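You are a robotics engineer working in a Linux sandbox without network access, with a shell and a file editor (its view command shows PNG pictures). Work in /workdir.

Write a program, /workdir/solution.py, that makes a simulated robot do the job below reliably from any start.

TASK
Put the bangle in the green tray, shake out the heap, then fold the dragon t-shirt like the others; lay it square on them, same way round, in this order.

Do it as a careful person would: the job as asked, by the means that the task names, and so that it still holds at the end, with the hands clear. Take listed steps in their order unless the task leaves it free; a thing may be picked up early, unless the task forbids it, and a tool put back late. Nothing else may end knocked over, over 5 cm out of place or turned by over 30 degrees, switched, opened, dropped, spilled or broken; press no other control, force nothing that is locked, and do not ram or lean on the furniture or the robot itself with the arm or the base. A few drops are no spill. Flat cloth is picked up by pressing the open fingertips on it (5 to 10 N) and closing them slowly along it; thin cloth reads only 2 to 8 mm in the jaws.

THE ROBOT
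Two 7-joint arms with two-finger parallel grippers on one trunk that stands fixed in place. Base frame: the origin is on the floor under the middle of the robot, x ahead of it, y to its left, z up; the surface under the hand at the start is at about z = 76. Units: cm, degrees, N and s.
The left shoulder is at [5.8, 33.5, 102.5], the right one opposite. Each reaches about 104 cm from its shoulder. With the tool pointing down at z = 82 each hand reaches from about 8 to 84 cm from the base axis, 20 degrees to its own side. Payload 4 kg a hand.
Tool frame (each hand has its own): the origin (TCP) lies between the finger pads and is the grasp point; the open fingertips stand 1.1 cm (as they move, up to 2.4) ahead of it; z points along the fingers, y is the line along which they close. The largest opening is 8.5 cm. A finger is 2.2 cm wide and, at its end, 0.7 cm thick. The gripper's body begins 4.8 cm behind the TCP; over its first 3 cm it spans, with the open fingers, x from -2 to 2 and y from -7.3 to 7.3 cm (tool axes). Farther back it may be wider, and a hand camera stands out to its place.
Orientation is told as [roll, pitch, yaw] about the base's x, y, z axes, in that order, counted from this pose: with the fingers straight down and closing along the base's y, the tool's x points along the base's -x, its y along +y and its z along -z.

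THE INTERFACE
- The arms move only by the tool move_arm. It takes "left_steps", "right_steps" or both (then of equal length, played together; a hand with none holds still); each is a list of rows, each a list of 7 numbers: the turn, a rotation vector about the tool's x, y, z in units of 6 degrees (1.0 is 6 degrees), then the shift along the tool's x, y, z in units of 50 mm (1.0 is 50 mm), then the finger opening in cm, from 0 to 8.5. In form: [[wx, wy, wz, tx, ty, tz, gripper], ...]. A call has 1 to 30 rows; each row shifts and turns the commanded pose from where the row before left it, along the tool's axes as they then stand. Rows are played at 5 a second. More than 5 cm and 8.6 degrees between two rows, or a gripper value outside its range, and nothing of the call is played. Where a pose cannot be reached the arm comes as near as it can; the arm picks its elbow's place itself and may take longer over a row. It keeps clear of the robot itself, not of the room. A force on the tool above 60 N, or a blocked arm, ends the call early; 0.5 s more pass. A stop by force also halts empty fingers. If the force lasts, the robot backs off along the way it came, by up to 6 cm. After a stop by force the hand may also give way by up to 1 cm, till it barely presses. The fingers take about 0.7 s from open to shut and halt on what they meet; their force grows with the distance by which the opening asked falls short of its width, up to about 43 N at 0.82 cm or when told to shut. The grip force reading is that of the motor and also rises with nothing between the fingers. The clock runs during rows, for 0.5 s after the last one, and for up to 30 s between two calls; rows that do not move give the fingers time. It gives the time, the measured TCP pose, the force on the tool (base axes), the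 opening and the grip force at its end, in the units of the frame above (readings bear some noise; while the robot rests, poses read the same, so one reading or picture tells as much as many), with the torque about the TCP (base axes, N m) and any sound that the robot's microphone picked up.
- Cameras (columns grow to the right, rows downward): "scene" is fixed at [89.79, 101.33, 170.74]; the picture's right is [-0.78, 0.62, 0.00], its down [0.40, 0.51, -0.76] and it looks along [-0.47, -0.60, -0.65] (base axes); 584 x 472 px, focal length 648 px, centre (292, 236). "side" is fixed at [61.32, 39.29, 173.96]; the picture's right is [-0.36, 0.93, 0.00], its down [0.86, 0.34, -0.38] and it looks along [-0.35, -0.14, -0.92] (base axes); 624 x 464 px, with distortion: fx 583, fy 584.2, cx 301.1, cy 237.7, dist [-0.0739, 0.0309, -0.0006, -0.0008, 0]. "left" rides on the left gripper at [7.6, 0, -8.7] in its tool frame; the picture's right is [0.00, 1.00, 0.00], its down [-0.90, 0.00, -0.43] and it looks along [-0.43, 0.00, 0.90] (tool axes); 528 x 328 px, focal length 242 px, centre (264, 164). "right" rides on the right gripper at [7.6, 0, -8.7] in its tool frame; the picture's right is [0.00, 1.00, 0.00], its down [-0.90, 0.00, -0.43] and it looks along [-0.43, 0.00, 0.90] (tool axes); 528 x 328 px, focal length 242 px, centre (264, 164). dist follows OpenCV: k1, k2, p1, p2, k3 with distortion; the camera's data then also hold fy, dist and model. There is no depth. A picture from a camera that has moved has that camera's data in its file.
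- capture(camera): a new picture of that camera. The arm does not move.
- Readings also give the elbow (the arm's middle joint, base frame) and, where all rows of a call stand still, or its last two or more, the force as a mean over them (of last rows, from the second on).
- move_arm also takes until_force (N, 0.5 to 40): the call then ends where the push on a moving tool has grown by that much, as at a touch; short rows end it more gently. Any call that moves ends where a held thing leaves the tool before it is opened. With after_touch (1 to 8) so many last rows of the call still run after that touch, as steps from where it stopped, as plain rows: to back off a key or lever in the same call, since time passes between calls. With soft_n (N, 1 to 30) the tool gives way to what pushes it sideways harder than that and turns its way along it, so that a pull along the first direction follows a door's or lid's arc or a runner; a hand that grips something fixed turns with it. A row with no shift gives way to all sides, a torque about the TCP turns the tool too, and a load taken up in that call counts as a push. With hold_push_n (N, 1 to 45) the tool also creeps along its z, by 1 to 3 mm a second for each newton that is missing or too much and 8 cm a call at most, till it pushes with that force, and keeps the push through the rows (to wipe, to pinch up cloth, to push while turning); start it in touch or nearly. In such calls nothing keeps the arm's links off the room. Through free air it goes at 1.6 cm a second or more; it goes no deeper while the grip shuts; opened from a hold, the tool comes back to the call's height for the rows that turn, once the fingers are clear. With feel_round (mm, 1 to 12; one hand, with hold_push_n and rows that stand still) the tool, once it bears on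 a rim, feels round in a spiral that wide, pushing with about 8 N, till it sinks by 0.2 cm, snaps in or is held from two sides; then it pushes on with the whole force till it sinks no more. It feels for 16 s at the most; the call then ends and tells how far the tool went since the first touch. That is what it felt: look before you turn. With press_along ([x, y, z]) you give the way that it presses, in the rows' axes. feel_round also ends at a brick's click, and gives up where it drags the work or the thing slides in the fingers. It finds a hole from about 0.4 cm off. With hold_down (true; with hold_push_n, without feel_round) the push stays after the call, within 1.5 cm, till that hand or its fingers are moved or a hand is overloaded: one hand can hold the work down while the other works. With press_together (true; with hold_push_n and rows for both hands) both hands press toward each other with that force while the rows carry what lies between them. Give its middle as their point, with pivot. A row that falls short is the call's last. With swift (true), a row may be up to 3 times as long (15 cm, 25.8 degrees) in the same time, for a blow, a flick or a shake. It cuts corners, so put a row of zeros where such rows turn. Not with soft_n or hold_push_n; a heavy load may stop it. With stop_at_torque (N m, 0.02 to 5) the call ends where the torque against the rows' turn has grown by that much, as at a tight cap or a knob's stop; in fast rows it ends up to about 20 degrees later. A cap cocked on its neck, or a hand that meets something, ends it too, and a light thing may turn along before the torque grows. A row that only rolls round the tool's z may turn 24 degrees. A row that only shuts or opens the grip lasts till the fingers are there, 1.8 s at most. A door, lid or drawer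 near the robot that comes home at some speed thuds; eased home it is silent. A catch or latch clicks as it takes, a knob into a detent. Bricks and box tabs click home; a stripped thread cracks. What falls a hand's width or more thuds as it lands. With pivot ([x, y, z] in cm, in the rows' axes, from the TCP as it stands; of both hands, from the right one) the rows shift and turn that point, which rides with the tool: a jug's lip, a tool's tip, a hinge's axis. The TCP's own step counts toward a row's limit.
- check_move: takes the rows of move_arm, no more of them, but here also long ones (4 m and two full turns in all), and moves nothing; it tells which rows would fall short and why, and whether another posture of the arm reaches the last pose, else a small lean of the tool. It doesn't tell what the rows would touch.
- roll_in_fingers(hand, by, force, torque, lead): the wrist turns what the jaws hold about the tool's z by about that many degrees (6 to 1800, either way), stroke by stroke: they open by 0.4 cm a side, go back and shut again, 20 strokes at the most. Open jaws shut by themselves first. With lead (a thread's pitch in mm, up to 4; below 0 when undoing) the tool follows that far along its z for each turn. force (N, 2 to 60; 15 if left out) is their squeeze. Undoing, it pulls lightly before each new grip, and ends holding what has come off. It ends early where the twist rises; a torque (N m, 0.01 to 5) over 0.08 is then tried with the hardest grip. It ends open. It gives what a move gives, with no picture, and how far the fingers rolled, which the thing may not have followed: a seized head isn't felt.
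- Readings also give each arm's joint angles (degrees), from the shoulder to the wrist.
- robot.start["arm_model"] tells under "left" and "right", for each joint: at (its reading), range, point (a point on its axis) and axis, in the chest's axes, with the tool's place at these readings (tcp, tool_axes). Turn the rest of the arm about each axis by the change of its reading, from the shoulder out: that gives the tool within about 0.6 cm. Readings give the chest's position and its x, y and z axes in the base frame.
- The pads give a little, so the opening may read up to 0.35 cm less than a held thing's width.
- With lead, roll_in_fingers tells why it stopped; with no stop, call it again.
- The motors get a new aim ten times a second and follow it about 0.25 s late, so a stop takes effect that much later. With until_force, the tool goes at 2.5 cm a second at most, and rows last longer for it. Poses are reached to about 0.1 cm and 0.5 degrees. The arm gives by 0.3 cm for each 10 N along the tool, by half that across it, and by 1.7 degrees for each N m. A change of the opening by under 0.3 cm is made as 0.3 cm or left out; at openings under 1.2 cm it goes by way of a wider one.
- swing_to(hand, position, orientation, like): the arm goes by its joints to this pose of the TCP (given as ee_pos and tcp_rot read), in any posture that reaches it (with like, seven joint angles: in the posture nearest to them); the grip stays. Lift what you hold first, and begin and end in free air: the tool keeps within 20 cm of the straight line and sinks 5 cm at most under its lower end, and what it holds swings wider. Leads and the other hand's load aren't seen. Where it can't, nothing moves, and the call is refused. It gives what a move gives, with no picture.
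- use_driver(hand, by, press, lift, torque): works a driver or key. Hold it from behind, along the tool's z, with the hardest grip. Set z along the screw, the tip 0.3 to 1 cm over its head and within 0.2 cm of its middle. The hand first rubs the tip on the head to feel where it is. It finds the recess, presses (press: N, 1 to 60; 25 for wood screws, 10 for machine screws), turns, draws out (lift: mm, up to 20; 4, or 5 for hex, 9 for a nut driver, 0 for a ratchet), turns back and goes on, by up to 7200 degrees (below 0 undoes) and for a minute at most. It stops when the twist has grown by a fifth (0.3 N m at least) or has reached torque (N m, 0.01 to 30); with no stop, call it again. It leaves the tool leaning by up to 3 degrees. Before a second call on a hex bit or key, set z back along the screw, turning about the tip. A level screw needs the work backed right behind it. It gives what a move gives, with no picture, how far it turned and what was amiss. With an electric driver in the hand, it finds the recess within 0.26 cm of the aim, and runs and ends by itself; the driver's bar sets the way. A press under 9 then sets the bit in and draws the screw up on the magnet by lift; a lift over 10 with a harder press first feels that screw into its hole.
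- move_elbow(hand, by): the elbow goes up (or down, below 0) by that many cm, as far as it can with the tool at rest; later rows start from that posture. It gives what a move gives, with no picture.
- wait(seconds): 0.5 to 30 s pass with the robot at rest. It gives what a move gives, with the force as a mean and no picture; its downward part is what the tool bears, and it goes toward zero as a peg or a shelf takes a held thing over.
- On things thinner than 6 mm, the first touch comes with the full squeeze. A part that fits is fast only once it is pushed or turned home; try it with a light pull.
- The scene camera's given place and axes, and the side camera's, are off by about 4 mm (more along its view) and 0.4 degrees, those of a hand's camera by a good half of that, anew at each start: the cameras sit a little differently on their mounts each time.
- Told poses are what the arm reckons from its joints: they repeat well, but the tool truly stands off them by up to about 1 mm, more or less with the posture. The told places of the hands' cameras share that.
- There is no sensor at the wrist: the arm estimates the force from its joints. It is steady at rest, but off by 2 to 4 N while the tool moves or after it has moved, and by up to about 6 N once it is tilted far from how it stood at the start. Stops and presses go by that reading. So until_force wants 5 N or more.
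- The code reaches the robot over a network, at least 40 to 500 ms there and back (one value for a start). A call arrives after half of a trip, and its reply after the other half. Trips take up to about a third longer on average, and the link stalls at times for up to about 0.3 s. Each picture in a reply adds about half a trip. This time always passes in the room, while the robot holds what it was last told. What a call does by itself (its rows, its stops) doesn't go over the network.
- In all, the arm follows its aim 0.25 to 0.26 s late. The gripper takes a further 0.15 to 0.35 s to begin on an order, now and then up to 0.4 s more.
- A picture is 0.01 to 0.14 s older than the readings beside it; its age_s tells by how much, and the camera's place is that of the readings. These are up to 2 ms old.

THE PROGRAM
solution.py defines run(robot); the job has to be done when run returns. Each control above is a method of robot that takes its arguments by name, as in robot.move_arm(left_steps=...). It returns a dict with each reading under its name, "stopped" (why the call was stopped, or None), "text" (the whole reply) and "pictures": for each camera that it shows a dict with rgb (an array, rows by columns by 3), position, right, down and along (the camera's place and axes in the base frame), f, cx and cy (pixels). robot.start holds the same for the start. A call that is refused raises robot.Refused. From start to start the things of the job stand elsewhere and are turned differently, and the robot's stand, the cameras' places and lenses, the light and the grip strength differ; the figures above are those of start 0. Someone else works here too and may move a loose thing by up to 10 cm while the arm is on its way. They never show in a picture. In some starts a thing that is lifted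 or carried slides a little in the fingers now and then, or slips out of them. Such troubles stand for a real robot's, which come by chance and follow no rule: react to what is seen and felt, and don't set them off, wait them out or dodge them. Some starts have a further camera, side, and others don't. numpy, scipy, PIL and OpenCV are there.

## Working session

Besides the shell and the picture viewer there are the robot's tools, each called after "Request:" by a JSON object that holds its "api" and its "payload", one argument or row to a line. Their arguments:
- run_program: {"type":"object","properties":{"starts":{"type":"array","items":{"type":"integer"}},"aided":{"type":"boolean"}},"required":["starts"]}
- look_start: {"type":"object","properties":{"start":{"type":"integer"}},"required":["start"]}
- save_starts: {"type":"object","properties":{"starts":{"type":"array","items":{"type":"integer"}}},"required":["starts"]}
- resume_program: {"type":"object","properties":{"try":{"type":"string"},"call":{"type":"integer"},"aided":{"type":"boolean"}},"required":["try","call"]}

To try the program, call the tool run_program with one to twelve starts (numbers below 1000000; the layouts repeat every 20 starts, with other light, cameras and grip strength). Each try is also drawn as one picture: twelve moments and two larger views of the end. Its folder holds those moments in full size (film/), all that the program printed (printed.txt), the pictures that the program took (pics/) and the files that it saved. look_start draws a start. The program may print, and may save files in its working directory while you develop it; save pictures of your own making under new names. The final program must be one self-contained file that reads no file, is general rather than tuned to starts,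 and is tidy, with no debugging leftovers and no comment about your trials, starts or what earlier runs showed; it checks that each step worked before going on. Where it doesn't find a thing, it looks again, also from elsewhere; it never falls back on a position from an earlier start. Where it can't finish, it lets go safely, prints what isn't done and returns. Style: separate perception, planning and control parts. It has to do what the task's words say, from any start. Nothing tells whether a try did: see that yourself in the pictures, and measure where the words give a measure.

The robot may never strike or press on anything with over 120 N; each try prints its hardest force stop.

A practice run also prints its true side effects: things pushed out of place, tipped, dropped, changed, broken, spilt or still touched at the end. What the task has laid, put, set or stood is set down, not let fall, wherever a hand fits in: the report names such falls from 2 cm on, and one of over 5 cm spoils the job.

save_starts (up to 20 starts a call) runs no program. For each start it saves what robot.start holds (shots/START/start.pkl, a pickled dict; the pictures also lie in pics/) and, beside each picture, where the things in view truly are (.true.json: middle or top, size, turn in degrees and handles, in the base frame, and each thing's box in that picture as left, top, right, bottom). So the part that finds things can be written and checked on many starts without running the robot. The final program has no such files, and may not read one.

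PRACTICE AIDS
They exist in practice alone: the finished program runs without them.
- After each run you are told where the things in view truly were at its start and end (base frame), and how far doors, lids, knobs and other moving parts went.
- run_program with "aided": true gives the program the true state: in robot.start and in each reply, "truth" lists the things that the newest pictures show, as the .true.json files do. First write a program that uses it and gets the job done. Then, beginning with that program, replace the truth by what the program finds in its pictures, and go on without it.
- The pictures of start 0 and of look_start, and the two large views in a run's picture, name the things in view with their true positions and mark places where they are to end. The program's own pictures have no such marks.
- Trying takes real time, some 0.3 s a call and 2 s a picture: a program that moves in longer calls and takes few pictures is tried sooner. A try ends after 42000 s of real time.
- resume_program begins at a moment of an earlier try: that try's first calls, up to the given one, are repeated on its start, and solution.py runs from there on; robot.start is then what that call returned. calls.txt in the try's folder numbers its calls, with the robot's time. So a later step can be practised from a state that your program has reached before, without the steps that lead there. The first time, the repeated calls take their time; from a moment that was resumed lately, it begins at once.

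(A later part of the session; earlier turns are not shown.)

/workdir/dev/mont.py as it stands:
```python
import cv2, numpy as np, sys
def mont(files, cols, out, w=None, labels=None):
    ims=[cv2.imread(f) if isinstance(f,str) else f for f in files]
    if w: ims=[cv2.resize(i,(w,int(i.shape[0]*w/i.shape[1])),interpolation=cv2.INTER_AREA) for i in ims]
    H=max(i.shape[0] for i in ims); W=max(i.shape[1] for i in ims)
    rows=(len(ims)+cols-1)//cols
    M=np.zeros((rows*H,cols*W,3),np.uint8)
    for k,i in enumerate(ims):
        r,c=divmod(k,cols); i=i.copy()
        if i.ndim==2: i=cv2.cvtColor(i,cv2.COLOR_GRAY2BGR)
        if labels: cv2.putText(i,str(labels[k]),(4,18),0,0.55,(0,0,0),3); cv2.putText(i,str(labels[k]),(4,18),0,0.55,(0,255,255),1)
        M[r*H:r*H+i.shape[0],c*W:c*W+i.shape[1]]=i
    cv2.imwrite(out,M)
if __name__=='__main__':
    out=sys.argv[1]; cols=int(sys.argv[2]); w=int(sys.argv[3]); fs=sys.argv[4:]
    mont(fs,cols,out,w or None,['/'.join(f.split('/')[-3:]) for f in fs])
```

View /workdir/tmp/a.png

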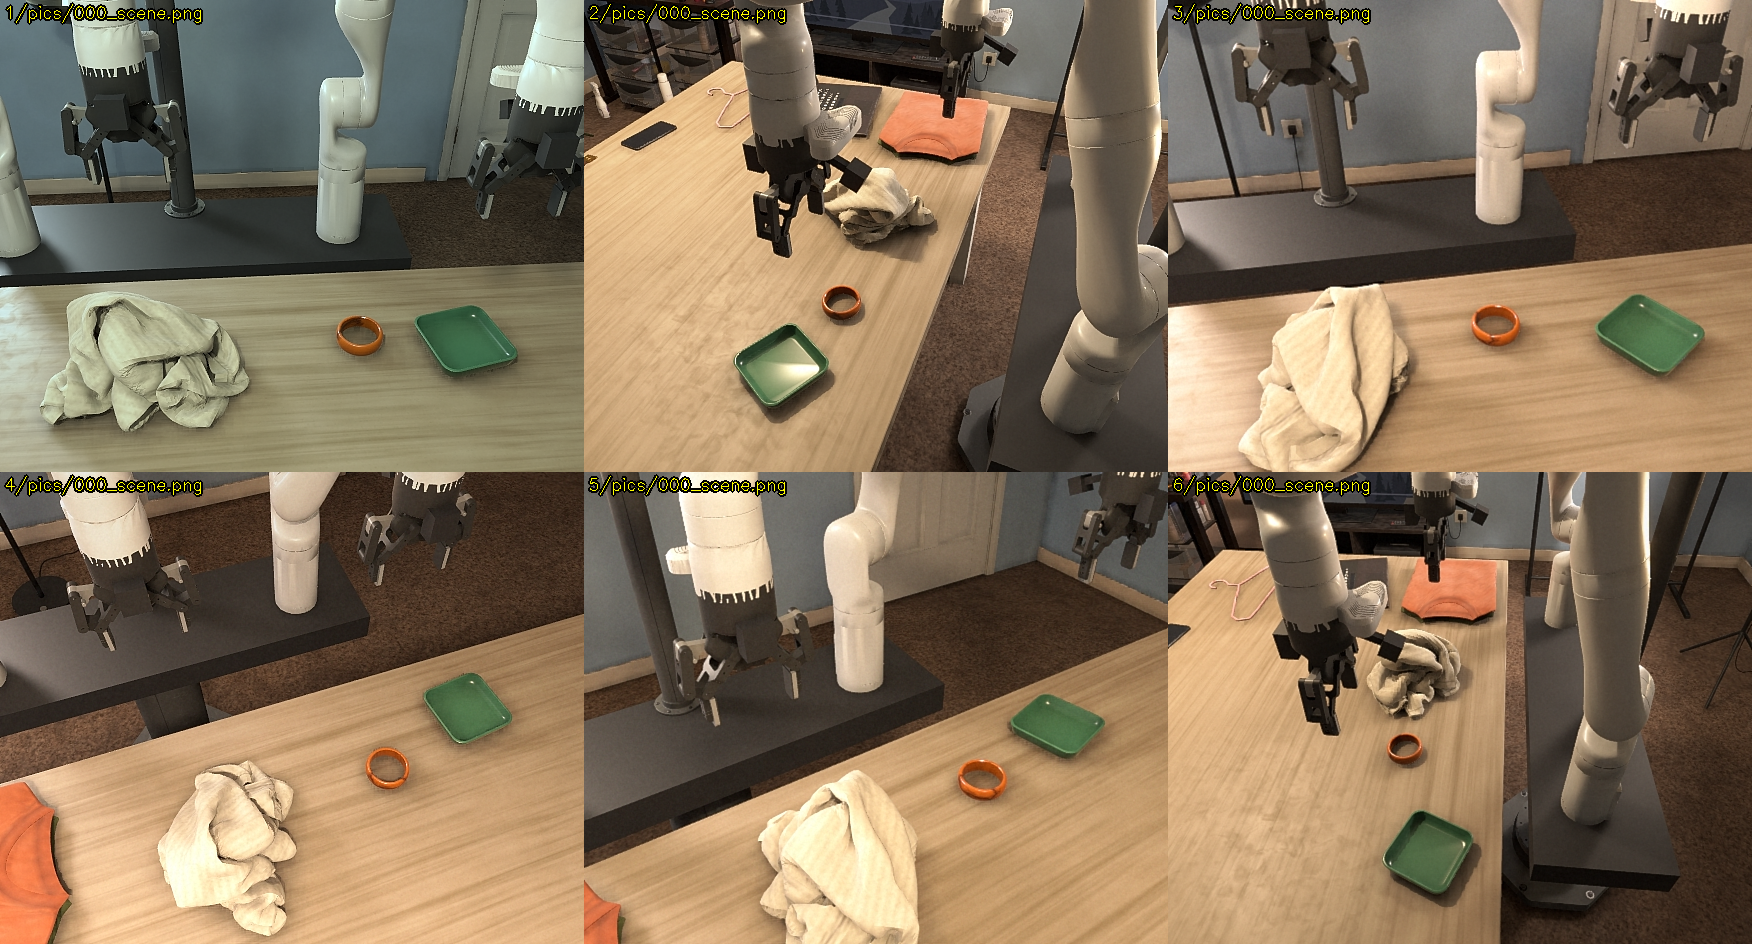

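View /workdir/tmp/b.png

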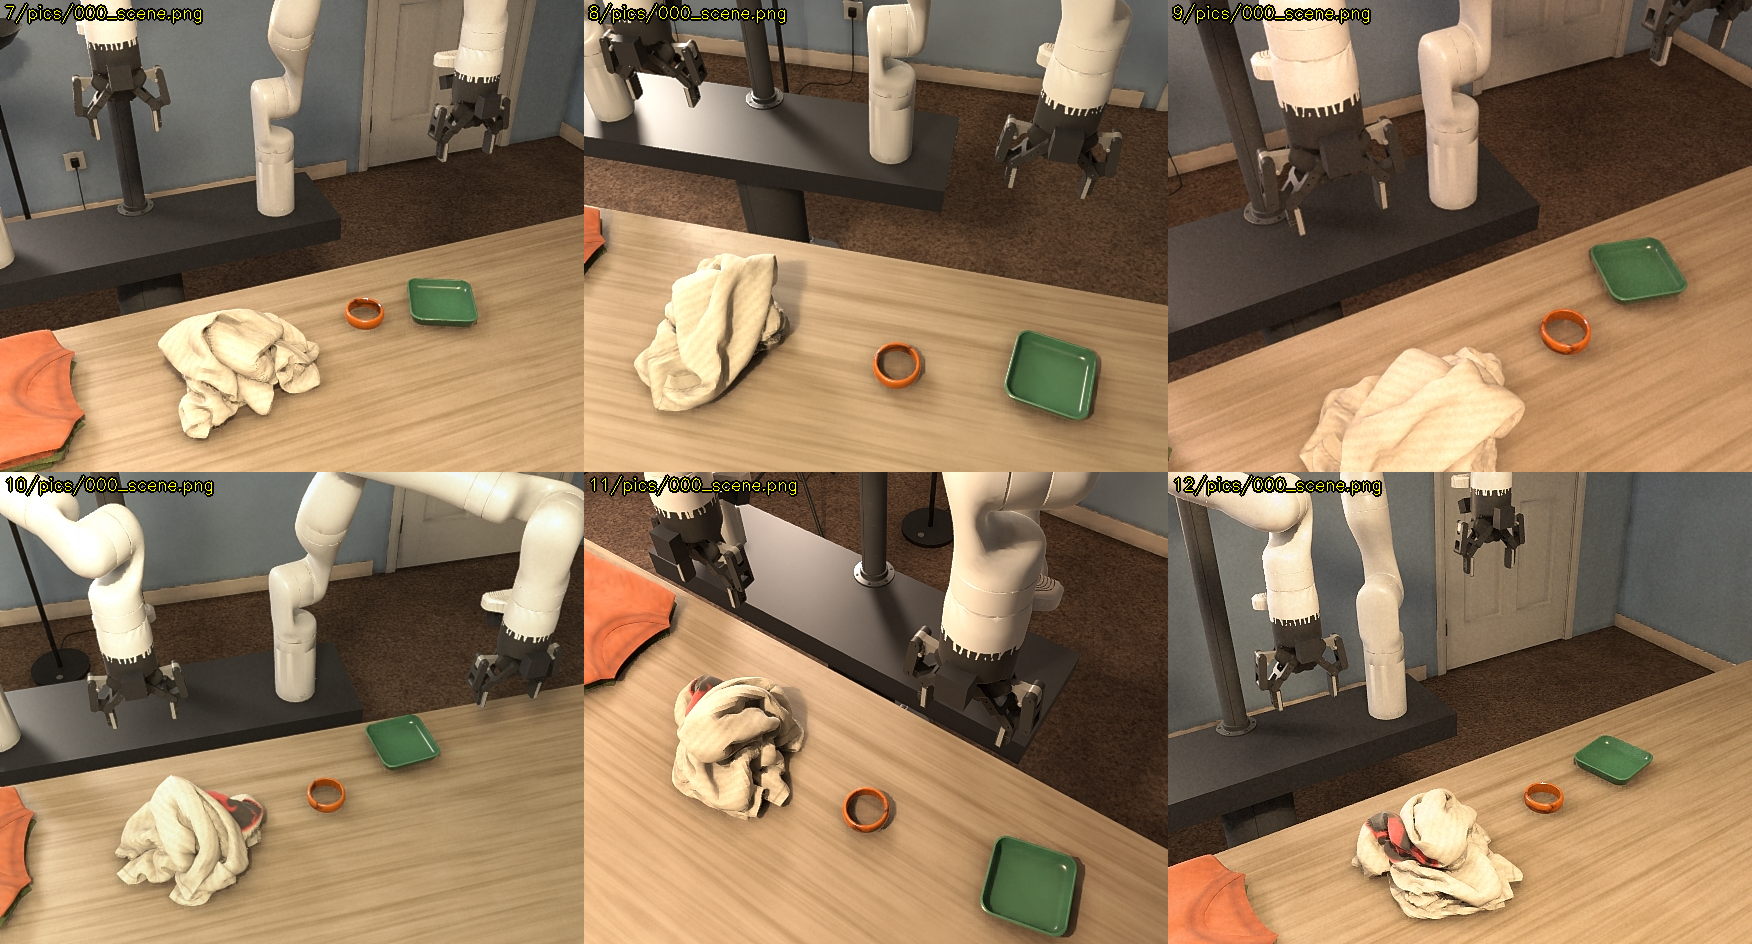

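View /workdir/tmp/c.png

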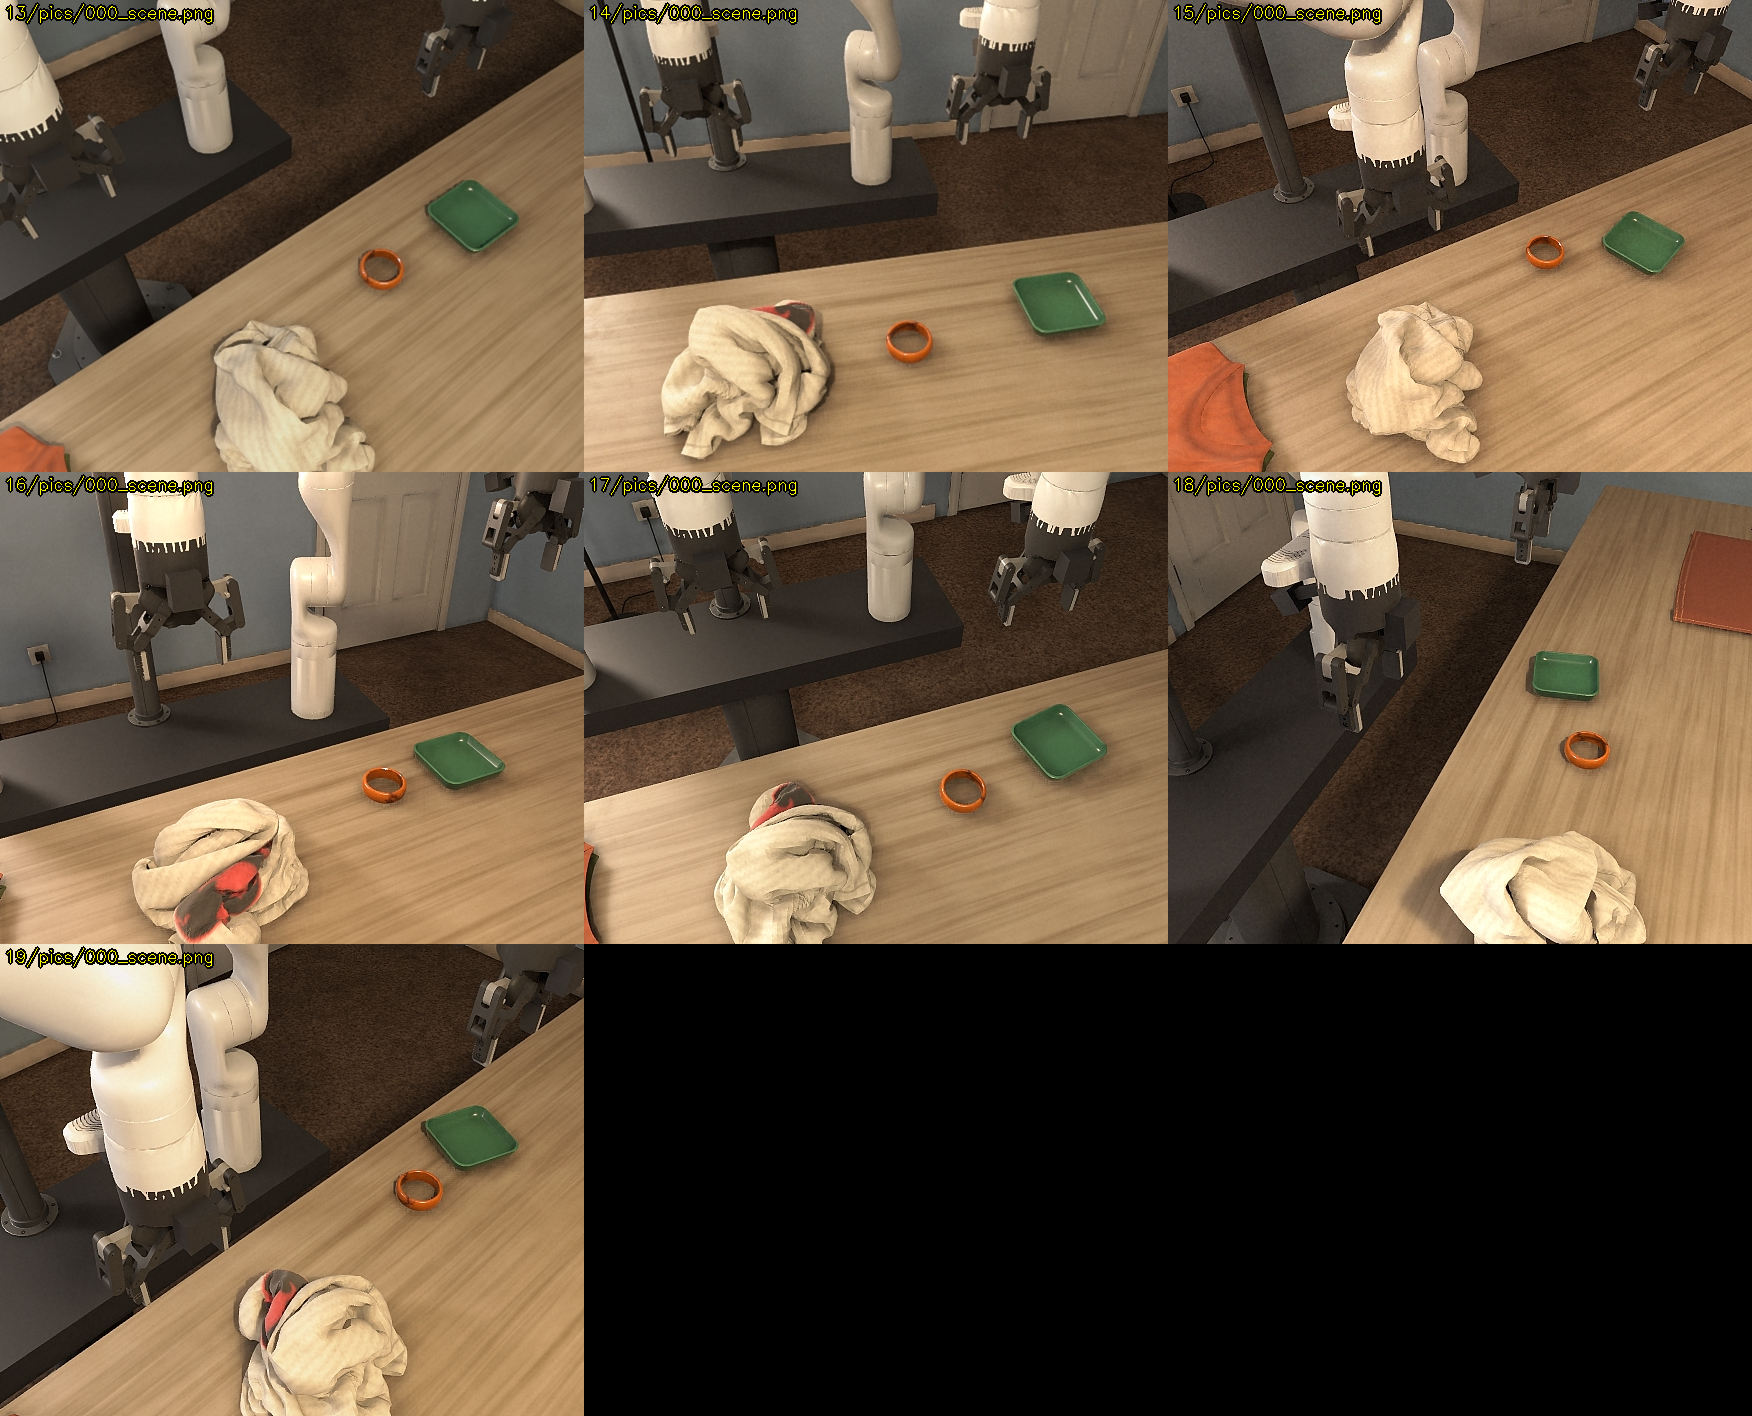

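```bash
cd /workdir; python3 dev/mont.py tmp/a.png 5 380 shots/{0..19}/pics/000_side.png;python3 dev/mont.py tmp/b.png 5 380 shots/{0..19}/pics/000_right.png; python3 - <<'E'
import json,pickle,glob
import numpy as np
for i in range(20):
    T={}
    for f in glob.glob(f'shots/{i}/pics/*.true.json'):
        for t in json.load(open(f))['things']: T[t['name']]=t
    d=pickle.load(open(f'shots/{i}/start.pkl','rb'))
    print(i,d['left_ee_pos'],d['right_ee_pos'],d['chest position'],[ (c,p['position'].round().tolist(),p['f'],p['rgb'].shape[:2],'dist' in p) for c,p in d['pictures'].items() if c in('scene','side')], d['pictures']['left']['f'],d['pictures']['right']['f'])
    for n,t in T.items():
        if n not in('bangle','bangle tray','green tray','dragon t-shirt'): print('    ',{k:v for k,v in t.items() if k!='box'})
E
```

```text
0 [47.09, 59.91, 104.6] [45.28, 8.07, 106.25] [0.01, -0.01, 102.49] [('scene', [90.0, 101.0, 171.0], 648.4, (472, 584), False), ('side', [61.0, 39.0, 174.0], 583.0, (464, 624), True)] 242.5 242.5
1 [44.68, 49.39, 103.34] [37.66, -0.03, 106.3] [-0.01, 0.01, 102.47] [('scene', [104.0, 16.0, 141.0], 562.9, (472, 584), False), ('side', [37.0, 28.0, 179.0], 377.2, (464, 624), True)] 242.5 242.5
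2 [47.26, 41.24, 106.31] [37.49, -2.18, 106.08] [-0.01, 0.01, 102.48] [('scene', [21.0, 82.0, 146.0], 478.7, (472, 584), False), ('side', [60.0, 15.0, 174.0], 583.0, (464, 624), True)] 242.5 242.5
3 [45.01, 43.72, 109.28] [37.57, 1.96, 110.86] [0.02, -0.01, 102.47] [('scene', [104.0, 10.0, 141.0], 587.3, (472, 584), False), ('side', [49.0, 10.0, 176.0], 522.8, (464, 624), True)] 242.5 242.5
4 [39.71, 37.14, 110.82] [37.61, 1.93, 109.17] [0.02, 0.0, 102.48] [('scene', [87.0, 4.0, 161.0], 546.5, (472, 584), False), ('side', [57.0, 15.0, 212.0], 583.0, (464, 624), True)] 242.5 242.5
5 [38.3, 57.26, 104.28] [37.57, 1.22, 101.37] [0.0, -0.01, 102.48] [('scene', [90.0, -15.0, 140.0], 580.3, (472, 584), False), ('side', [33.0, 15.0, 178.0], 406.4, (464, 624), True)] 242.5 242.5
6 [45.7, 42.94, 107.58] [37.41, 3.35, 108.39] [0.0, -0.0, 102.47] [('scene', [26.0, 85.0, 149.0], 449.2, (472, 584), False), ('side', [42.0, 14.0, 178.0], 569.2, (464, 624), True)] 242.5 242.5
7 [49.5, 55.03, 106.1] [37.55, -1.8, 114.37] [-0.02, -0.01, 102.48] [('scene', [138.0, -8.0, 158.0], 648.4, (472, 584), False), ('side', [70.0, 39.0, 172.0], 508.1, (464, 624), True)] 242.5 242.5
8 [43.84, 61.17, 105.71] [37.39, 3.76, 106.2] [0.01, 0.02, 102.48] [('scene', [104.0, 51.0, 161.0], 597.3, (472, 584), False), ('side', [48.0, 20.0, 180.0], 506.0, (464, 624), True)] 242.5 242.5
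9 [38.26, 49.73, 114.4] [37.4, 3.98, 105.36] [-0.02, 0.01, 102.48] [('scene', [88.0, -7.0, 148.0], 604.1, (472, 584), False), ('side', [18.0, 14.0, 174.0], 583.0, (464, 624), True)] 242.5 242.5
10 [46.69, 58.96, 103.42] [37.64, 0.58, 103.64] [0.02, -0.01, 102.51] [('scene', [114.0, 7.0, 176.0], 648.4, (472, 584), False), ('side', [42.0, 24.0, 179.0], 580.6, (464, 624), True)] 242.5 242.5
11 [40.13, 42.42, 110.62] [37.57, 2.13, 106.56] [0.0, 0.0, 102.48] [('scene', [76.0, 55.0, 165.0], 602.8, (472, 584), False), ('side', [46.0, 36.0, 216.0], 583.0, (464, 624), True)] 242.5 242.5
12 [29.76, 45.45, 114.0] [37.41, 4.03, 101.27] [-0.02, 0.0, 102.46] [('scene', [130.0, -24.0, 153.0], 648.4, (472, 584), False), ('side', [62.0, 21.0, 176.0], 548.0, (464, 624), True)] 242.5 242.5
     {'name': 'folded orange t-shirt', 'centre': [54.8, -30.3, 78.9], 'size': [28.6, 37.2, 2.0], 'yaw': 1.0, 'tilt': 0, 'foot_top_z': [78.0, 79.9]}
13 [45.42, 52.93, 105.89] [37.61, -1.31, 110.04] [0.0, 0.01, 102.48] [('scene', [84.0, -6.0, 161.0], 576.4, (472, 584), False), ('side', [57.0, 57.0, 174.0], 393.2, (464, 624), True)] 242.5 242.5
14 [44.21, 44.45, 105.38] [37.64, 2.18, 104.24] [0.01, 0.02, 102.49] [('scene', [112.0, 13.0, 146.0], 556.0, (472, 584), False), ('side', [79.0, 8.0, 208.0], 583.0, (464, 624), True)] 242.5 242.5
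15 [42.0, 53.88, 109.26] [45.48, 6.73, 104.98] [-0.01, 0.01, 102.48] [('scene', [89.0, -7.0, 154.0], 520.8, (472, 584), False), ('side', [70.0, 23.0, 212.0], 583.0, (464, 624), True)] 242.5 242.5
16 [40.94, 47.47, 113.71] [37.62, -0.31, 107.84] [-0.0, -0.01, 102.5] [('scene', [94.0, -12.0, 137.0], 537.9, (472, 584), False), ('side', [34.0, 11.0, 178.0], 450.2, (464, 624), True)] 242.5 242.5
17 [46.03, 40.25, 105.21] [37.61, 0.2, 108.22] [-0.01, -0.01, 102.48] [('scene', [95.0, 2.0, 156.0], 560.1, (472, 584), False), ('side', [52.0, -17.0, 205.0], 583.0, (464, 624), True)] 242.5 242.5
18 [43.69, 32.38, 109.07] [37.31, -4.69, 107.19] [0.0, 0.01, 102.48] [('scene', [63.0, -43.0, 147.0], 566.0, (472, 584), False), ('side', [65.0, 39.0, 173.0], 538.6, (464, 624), True)] 242.5 242.5
19 [42.48, 46.11, 111.37] [37.54, 2.44, 103.52] [0.0, -0.01, 102.47] [('scene', [71.0, -14.0, 155.0], 648.4, (472, 584), False), ('side', [16.0, 39.0, 181.0], 557.6, (464, 624), True)] 242.5 242.5
     {'name': 'folded orange t-shirt', 'centre': [39.3, -31.3, 78.9], 'size': [28.6, 37.2, 2.0], 'yaw': 0.0, 'tilt': 0, 'foot_top_z': [78.0, 79.9]}
     {'name': 'folded green t-shirt', 'centre': [39.7, -30.4, 76.9], 'size': [28.6, 37.2, 2.0], 'yaw': -1.0, 'tilt': 0, 'foot_top_z': [75.6, 78.2]}
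```

View /workdir/tmp/a.png

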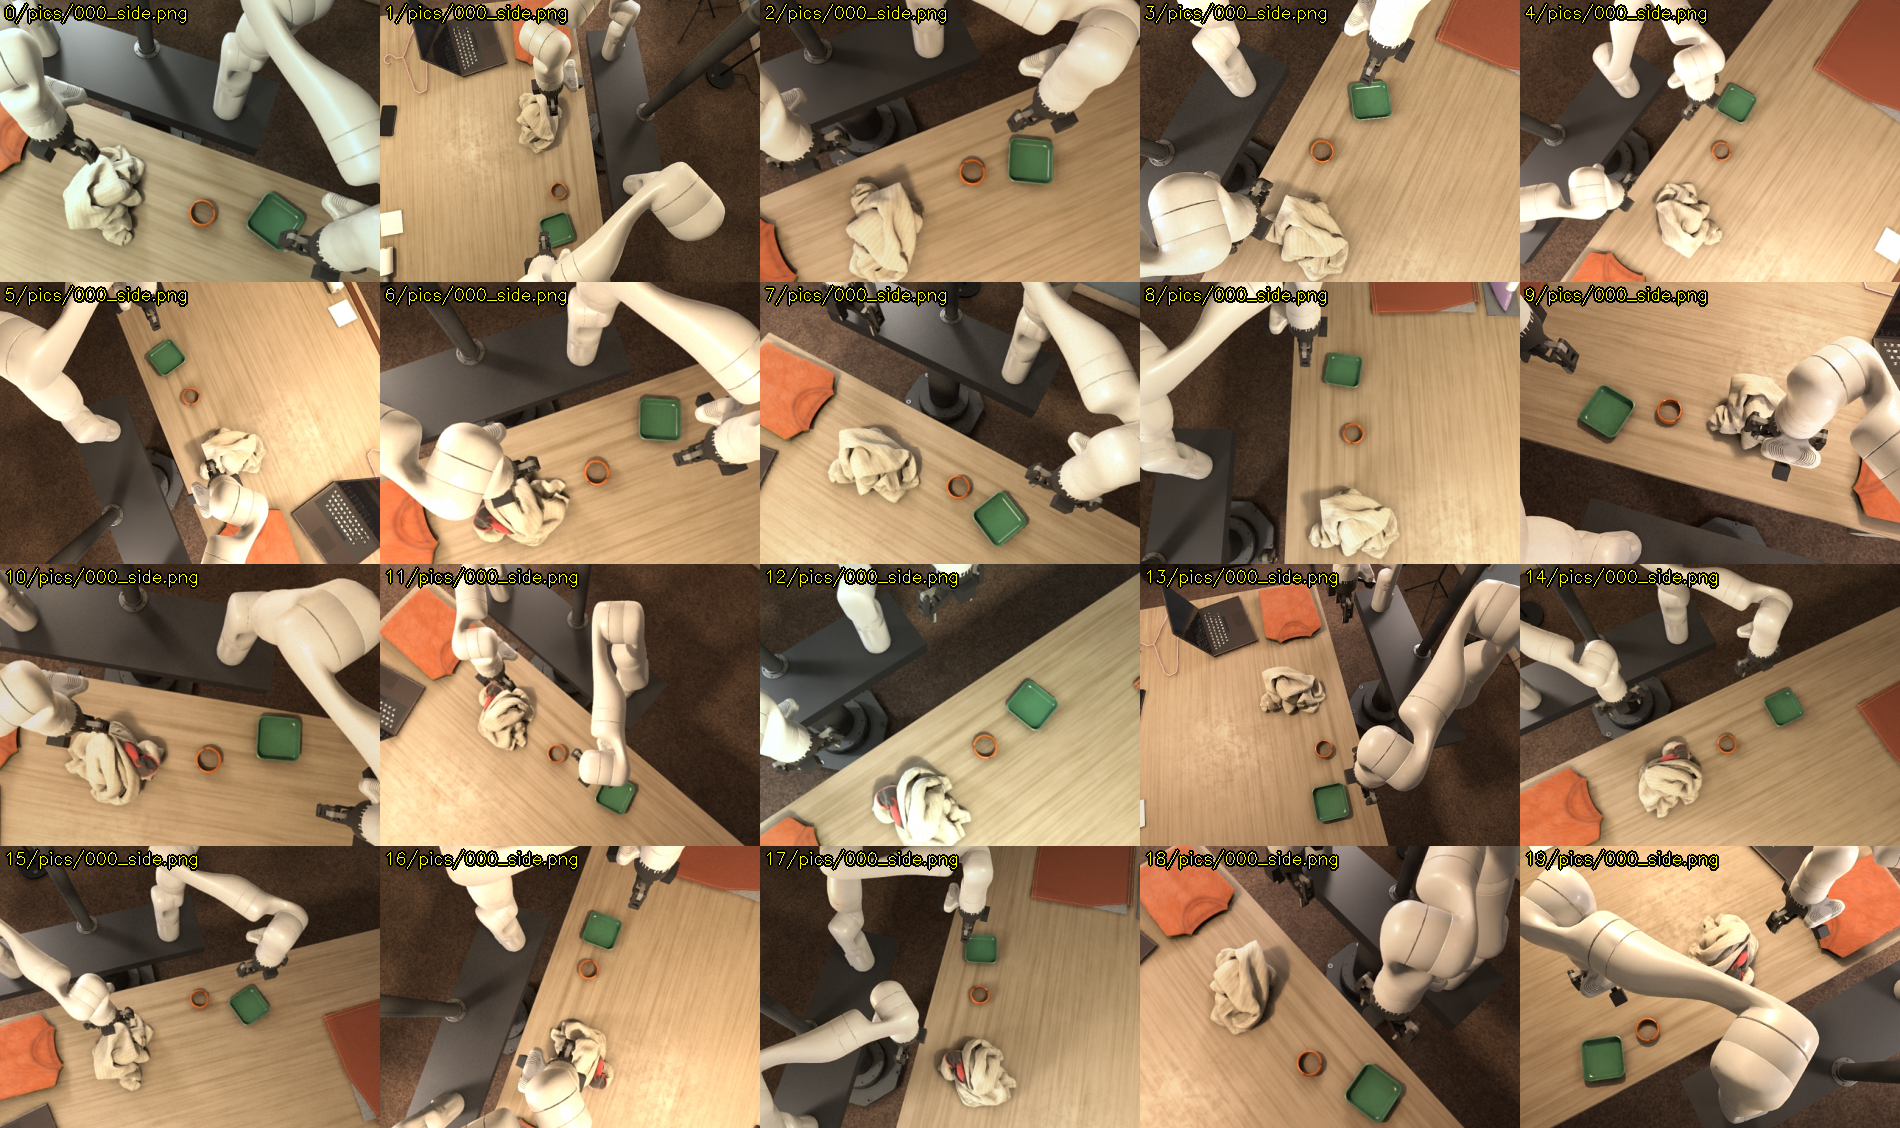

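View /workdir/tmp/b.png

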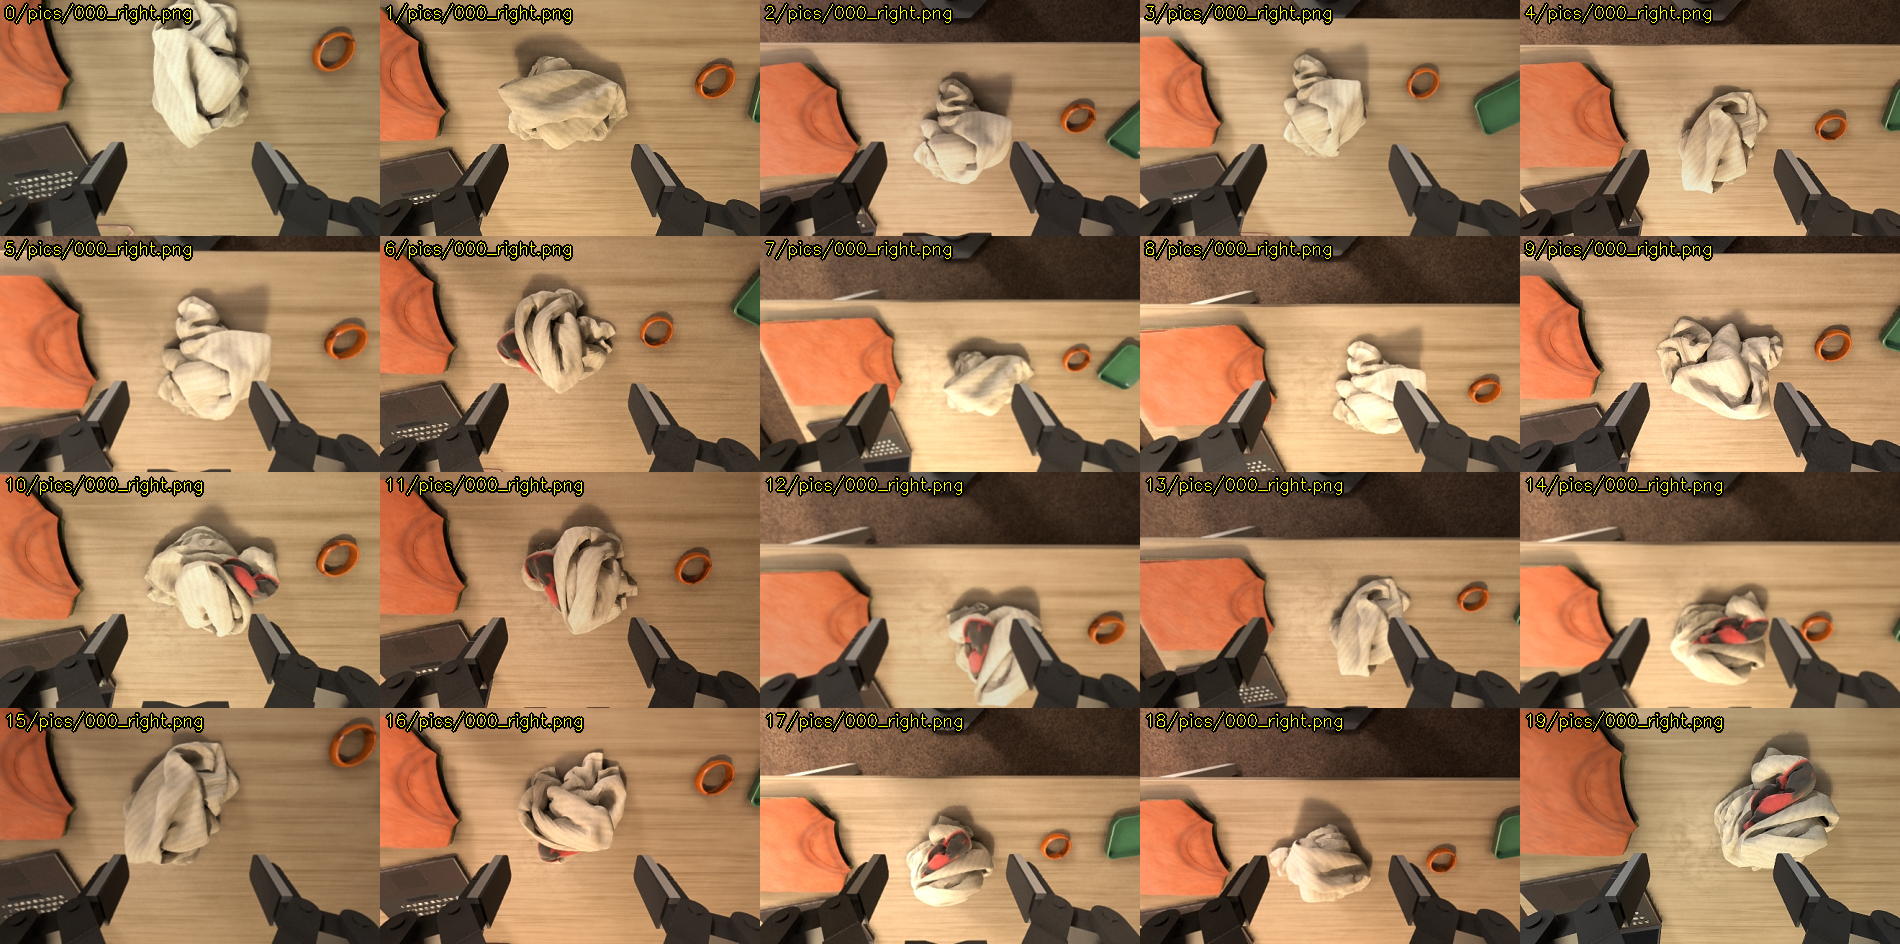

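```bash
cd /workdir; cat > dev/base0.py <<'E'
import time, json, pickle
import numpy as np, cv2
from scipy.spatial.transform import Rotation as Rot, Slerp

R0 = np.diag([-1., 1., -1.])
HANDS = ('left', 'right')
def rpy(r=0, p=0, y=0):
    return Rot.from_euler('xyz', [r, p, y], degrees=True).as_matrix() @ R0
def to_rpy(R):
    return Rot.from_matrix(R @ R0).as_euler('xyz', degrees=True)

class Arms:
    def __init__(s, robot):
        s.robot = robot; s.r = robot.start
        s.g = {h: (8.5 if s.r[h+'_finger_gap'] > 8.3 else (0 if s.r[h+'_finger_gap']<1.5 else s.r[h+'_finger_gap'])) for h in HANDS}
        s.t0 = time.time(); s.n=0
    def pos(s, h): return np.array(s.r[h+'_ee_pos'], float)
    def rot(s, h): return rpy(*s.r[h+'_tcp_rot'])
    def log(s, tag=''):
        r = s.r
        print(f"[{time.time()-s.t0:6.1f}] t={r['time_s']:.1f} {tag}", *[f"{h[0]}: {r[h+'_ee_pos']} {r[h+'_tcp_rot']} F{r[h+'_force']} g{r[h+'_finger_gap']}" for h in HANDS], r['stopped'] or '', flush=True)
    def play(s, paths, **kw):
        n = len(next(iter(paths.values())))
        for a in range(0, n, 30):
            args = {}
            for h, path in paths.items():
                p, R = s.pos(h), s.rot(h); rows = []
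                for (q, Q, g) in path[a:a+30]:
                    w = Rot.from_matrix(R.T @ Q).as_rotvec(degrees=True) / 6
                    t = R.T @ (q - p) / 5
                    rows.append([*map(float, w), *map(float, t), float(g)]); p, R = q, Q; s.g[h] = g
                args[h+'_steps'] = rows
            s.r = s.robot.move_arm(**args, **kw)
            if s.r['stopped']: break
        s.log()
        return s.r
    def go(s, v=4.5, w=8, n=1, kw={}, **tg):
        T = {}
        for h, t in tg.items():
            p, R, g = (list(t) + [None, None])[:3]
            p = s.pos(h) if p is None else np.array(p, float); R = s.rot(h) if R is None else R; g = s.g[h] if g is None else g
            T[h] = p, R, g
            n = max(n, int(np.ceil(np.linalg.norm(p - s.pos(h)) / v)), int(np.ceil(np.degrees(Rot.from_matrix(s.rot(h).T @ R).magnitude()) / w)))
        paths = {}
        for h, (p, R, g) in T.items():
            sl = Slerp([0, 1], Rot.from_matrix([s.rot(h), R])); p0 = s.pos(h); g0 = s.g[h]
            paths[h] = [(p0 + (p - p0) * k / n, sl(k / n).as_matrix(), g0 + (g - g0) * k / n) for k in range(1, n + 1)]
        return s.play(paths, **kw)
    def cap(s, cam):
        r = s.robot.capture(camera=cam)
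        print(f"[{time.time()-s.t0:6.1f}] cap {cam}", [ {k:v for k,v in t.items() if k!='box'} for t in r.get('truth', []) if 'dragon' in t['name']], flush=True)
        return r
E
cat > dev/e1.py <<'E'
def run(robot):
    A = Arms(robot)
    print(robot.start.keys(), robot.start['truth'])
    T = {t['name']: t for t in robot.start['truth']}
    r = A.go(left=([55, 45, 140], rpy(0, 15, 0)), right=([55, -15, 135], rpy(0, 15, 0)))
    print(r['text'], r.keys(), r['pictures'].keys())
    r = A.cap('left'); print(r['text'], r.keys(), r['truth']); r = A.cap('right'); print(r['truth'])
    A.go(left=([55, 35, 140], rpy(0, -10, 0)), right=([55, -15, 135], rpy(0, -10, 0)))
    A.cap('left'); A.cap('right')
    c = np.array(T['dragon t-shirt']['centre'])
    A.go(left=([45, 60, 120], rpy(0, 0, 0)), right=([c[0], c[1], 100], rpy()))
    A.go(right=([c[0], c[1], 82], rpy()), v=2)
    A.cap('right')
    A.go(right=(None, None, 0), n=6)
    A.go(right=([c[0]+8, c[1], 115], rpy()))
    A.cap('scene')
    A.go(right=([c[0]+8, c[1], 165], rpy(0,-90,45)))
    A.go(left=([40, 65, 120], rpy(0, -60, -75)))
    A.cap('left'); A.cap('scene'); A.cap('right')
    print(A.r['text'])
E
cat dev/base0.py dev/e1.py > solution.py
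```

```text
(no output)
```

Request:
{"api": "run_program", "payload": {
  "starts": [0],
  "aided": true
}}

```text
start 0: the program ran to its end; ended at 25 s after 17 calls; force stops 0; side effects: dragon tee is still touched; picture: runs/002_start0/film.png
truly, at the start (base frame, cm): bangle middle [41.4, 37.2, 77.1], turned -179.0 degrees; bangle tray top [36.5, 56.5, 76.5], turned -107.0 degrees; dragon t-shirt middle [46.4, 10.1, 80.3], its own corners (two of the hem, then the upper outer ends) [[52.7, 19.8, 76.2], [47.8, 15.6, 76.1], [35.2, 17.0, 77.1], [44.2, 17.5, 76.1]], the middle of its top edge [40.4, 5.3, 78.3], 13% lying open; green tray middle [36.5, 56.5, 77.2], turned -107.0 degrees
truly, at the end (base frame, cm): bangle middle [41.4, 37.2, 77.1], turned -179.0 degrees; bangle tray top [36.5, 56.5, 76.5], turned -107.0 degrees; dragon t-shirt middle [58.8, 13.8, 155.9], its own corners (two of the hem, then the upper outer ends) [[58.9, 22.3, 131.5], [59.5, 17.2, 136.4], [56.9, 12.5, 143.3], [58.1, 17.3, 154.1]], the middle of its top edge [60.0, 12.0, 156.3], 7% lying open; green tray middle [36.5, 56.5, 77.2], turned -107.0 degrees
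52.3, 10.3, 96.4], 'corners': [[63.2, 8.8, 103.5], [56.2, 22.6, 79.5], [39.5, 12.6, 94.4], [43.4, 4.2, 90.8]], 'top_z': 112.6, 'own_corners': [[52.2, 19.6, 76.2], [49.9, 14.0, 78.2], [46.1, 11.7, 89.2], [50.9, 13.8, 92.8]], 'lies_open': 0.09, 'neck': [47.9, 7.6, 99.6]}]
[ 465.8] t=20.3  l: [45.03, 59.97, 120.01] [0.1, 0.0, -0.1] F[0.3, 0.2, 0.6] g8.51 r: [54.16, 10.34, 164.92] [-27.8, -90.0, 72.9] F[-0.8, -1.8, 0.0] g1.12 
[ 619.0] t=24.0  l: [40.87, 64.21, 120.02] [-8.0, -49.9, -55.5] F[1.4, -1.4, -0.1] g8.51 r: [54.17, 10.36, 164.93] [-63.3, -89.6, 108.1] F[-1.8, -1.9, -1.2] g1.12 
[ 626.5] cap left [{'name': 'dragon t-shirt', 'centre': [58.8, 13.8, 155.9], 'corners': [[67.6, 18.6, 134.4], [54.6, 22.8, 142.5], [50.8, 8.7, 167.3], [64.6, 8.1, 158.4]], 'top_z': 170.8, 'own_corners': [[58.9, 22.3, 131.5], [59.5, 17.2, 136.5], [56.9, 12.5, 143.3], [58.1, 17.3, 154.1]], 'lies_open': 0.07, 'neck': [60.0, 12.0, 156.3]}]
[ 636.8] cap scene [{'name': 'dragon t-shirt', 'centre': [58.8, 13.8, 155.9], 'corners': [[67.5, 18.6, 134.4], [54.6, 22.8, 142.5], [50.8, 8.7, 167.3], [64.6, 8.1, 158.4]], 'top_z': 170.8, 'own_corners': [[58.9, 22.4, 131.5], [59.5, 17.2, 136.5], [56.9, 12.5, 143.3], [58.1, 17.3, 154.1]], 'lies_open': 0.07, 'neck': [60.0, 12.0, 156.3]}]
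[ 646.2] cap right [{'name': 'dragon t-shirt', 'centre': [58.8, 13.8, 155.9], 'corners': [[67.6, 18.6, 134.4], [54.7, 22.8, 142.5], [50.8, 8.7, 167.3], [64.5, 8.1, 158.4]], 'top_z': 170.8, 'own_corners': [[58.9, 22.4, 131.5], [59.5, 17.2, 136.5], [56.9, 12.5, 143.3], [58.1, 17.3, 154.1]], 'lies_open': 0.07, 'neck': [60.0, 12.0, 156.3]}]
time_s: 24.0
left_ee_pos: [40.87, 64.21, 120.02]
left_tcp_rot: [-8.0, -49.9, -55.5]
left_force: [1.4, -1.4, -0.1]
left_ft_torque: [0.12, 0.21, -0.03]
left_finger_gap: 8.51
left_grip_force: 0.0
left_joint angles: [-82.1, 53.2, -75.1, 37.2, 0.7, 117.6, -101.5]
left_elbow: [9.6, 66.2, 128.2]
left hand out of reach, approached as far as the arm can: row 11 (row 11: joint 6 at its end (1 is at the shoulder); short by 0.5 cm and 7.0 degrees)
right_ee_pos: [54.17, 10.36, 164.93]
right_tcp_rot: [-63.3, -89.6, 108.1]
right_force: [-1.8, -1.9, -1.2]
right_ft_torque: [0.1, 0.23, -0.19]
right_finger_gap: 1.12
right_grip_force: 38.7
right_joint angles: [22.2, 19.2, -43.2, 28.4, 26.0, 46.2, 175.4]
right_elbow: [18.71, -28.6, 142.4]
left joints allow a turn about the tool's z of: [280.0, -80.0]
chest position: [0.01, -0.01, 102.49]
chest axes: [[1.0, 0.0, 0.0], [0.0, 1.0, 0.0], [0.0, 0.0, 1.0]]
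```

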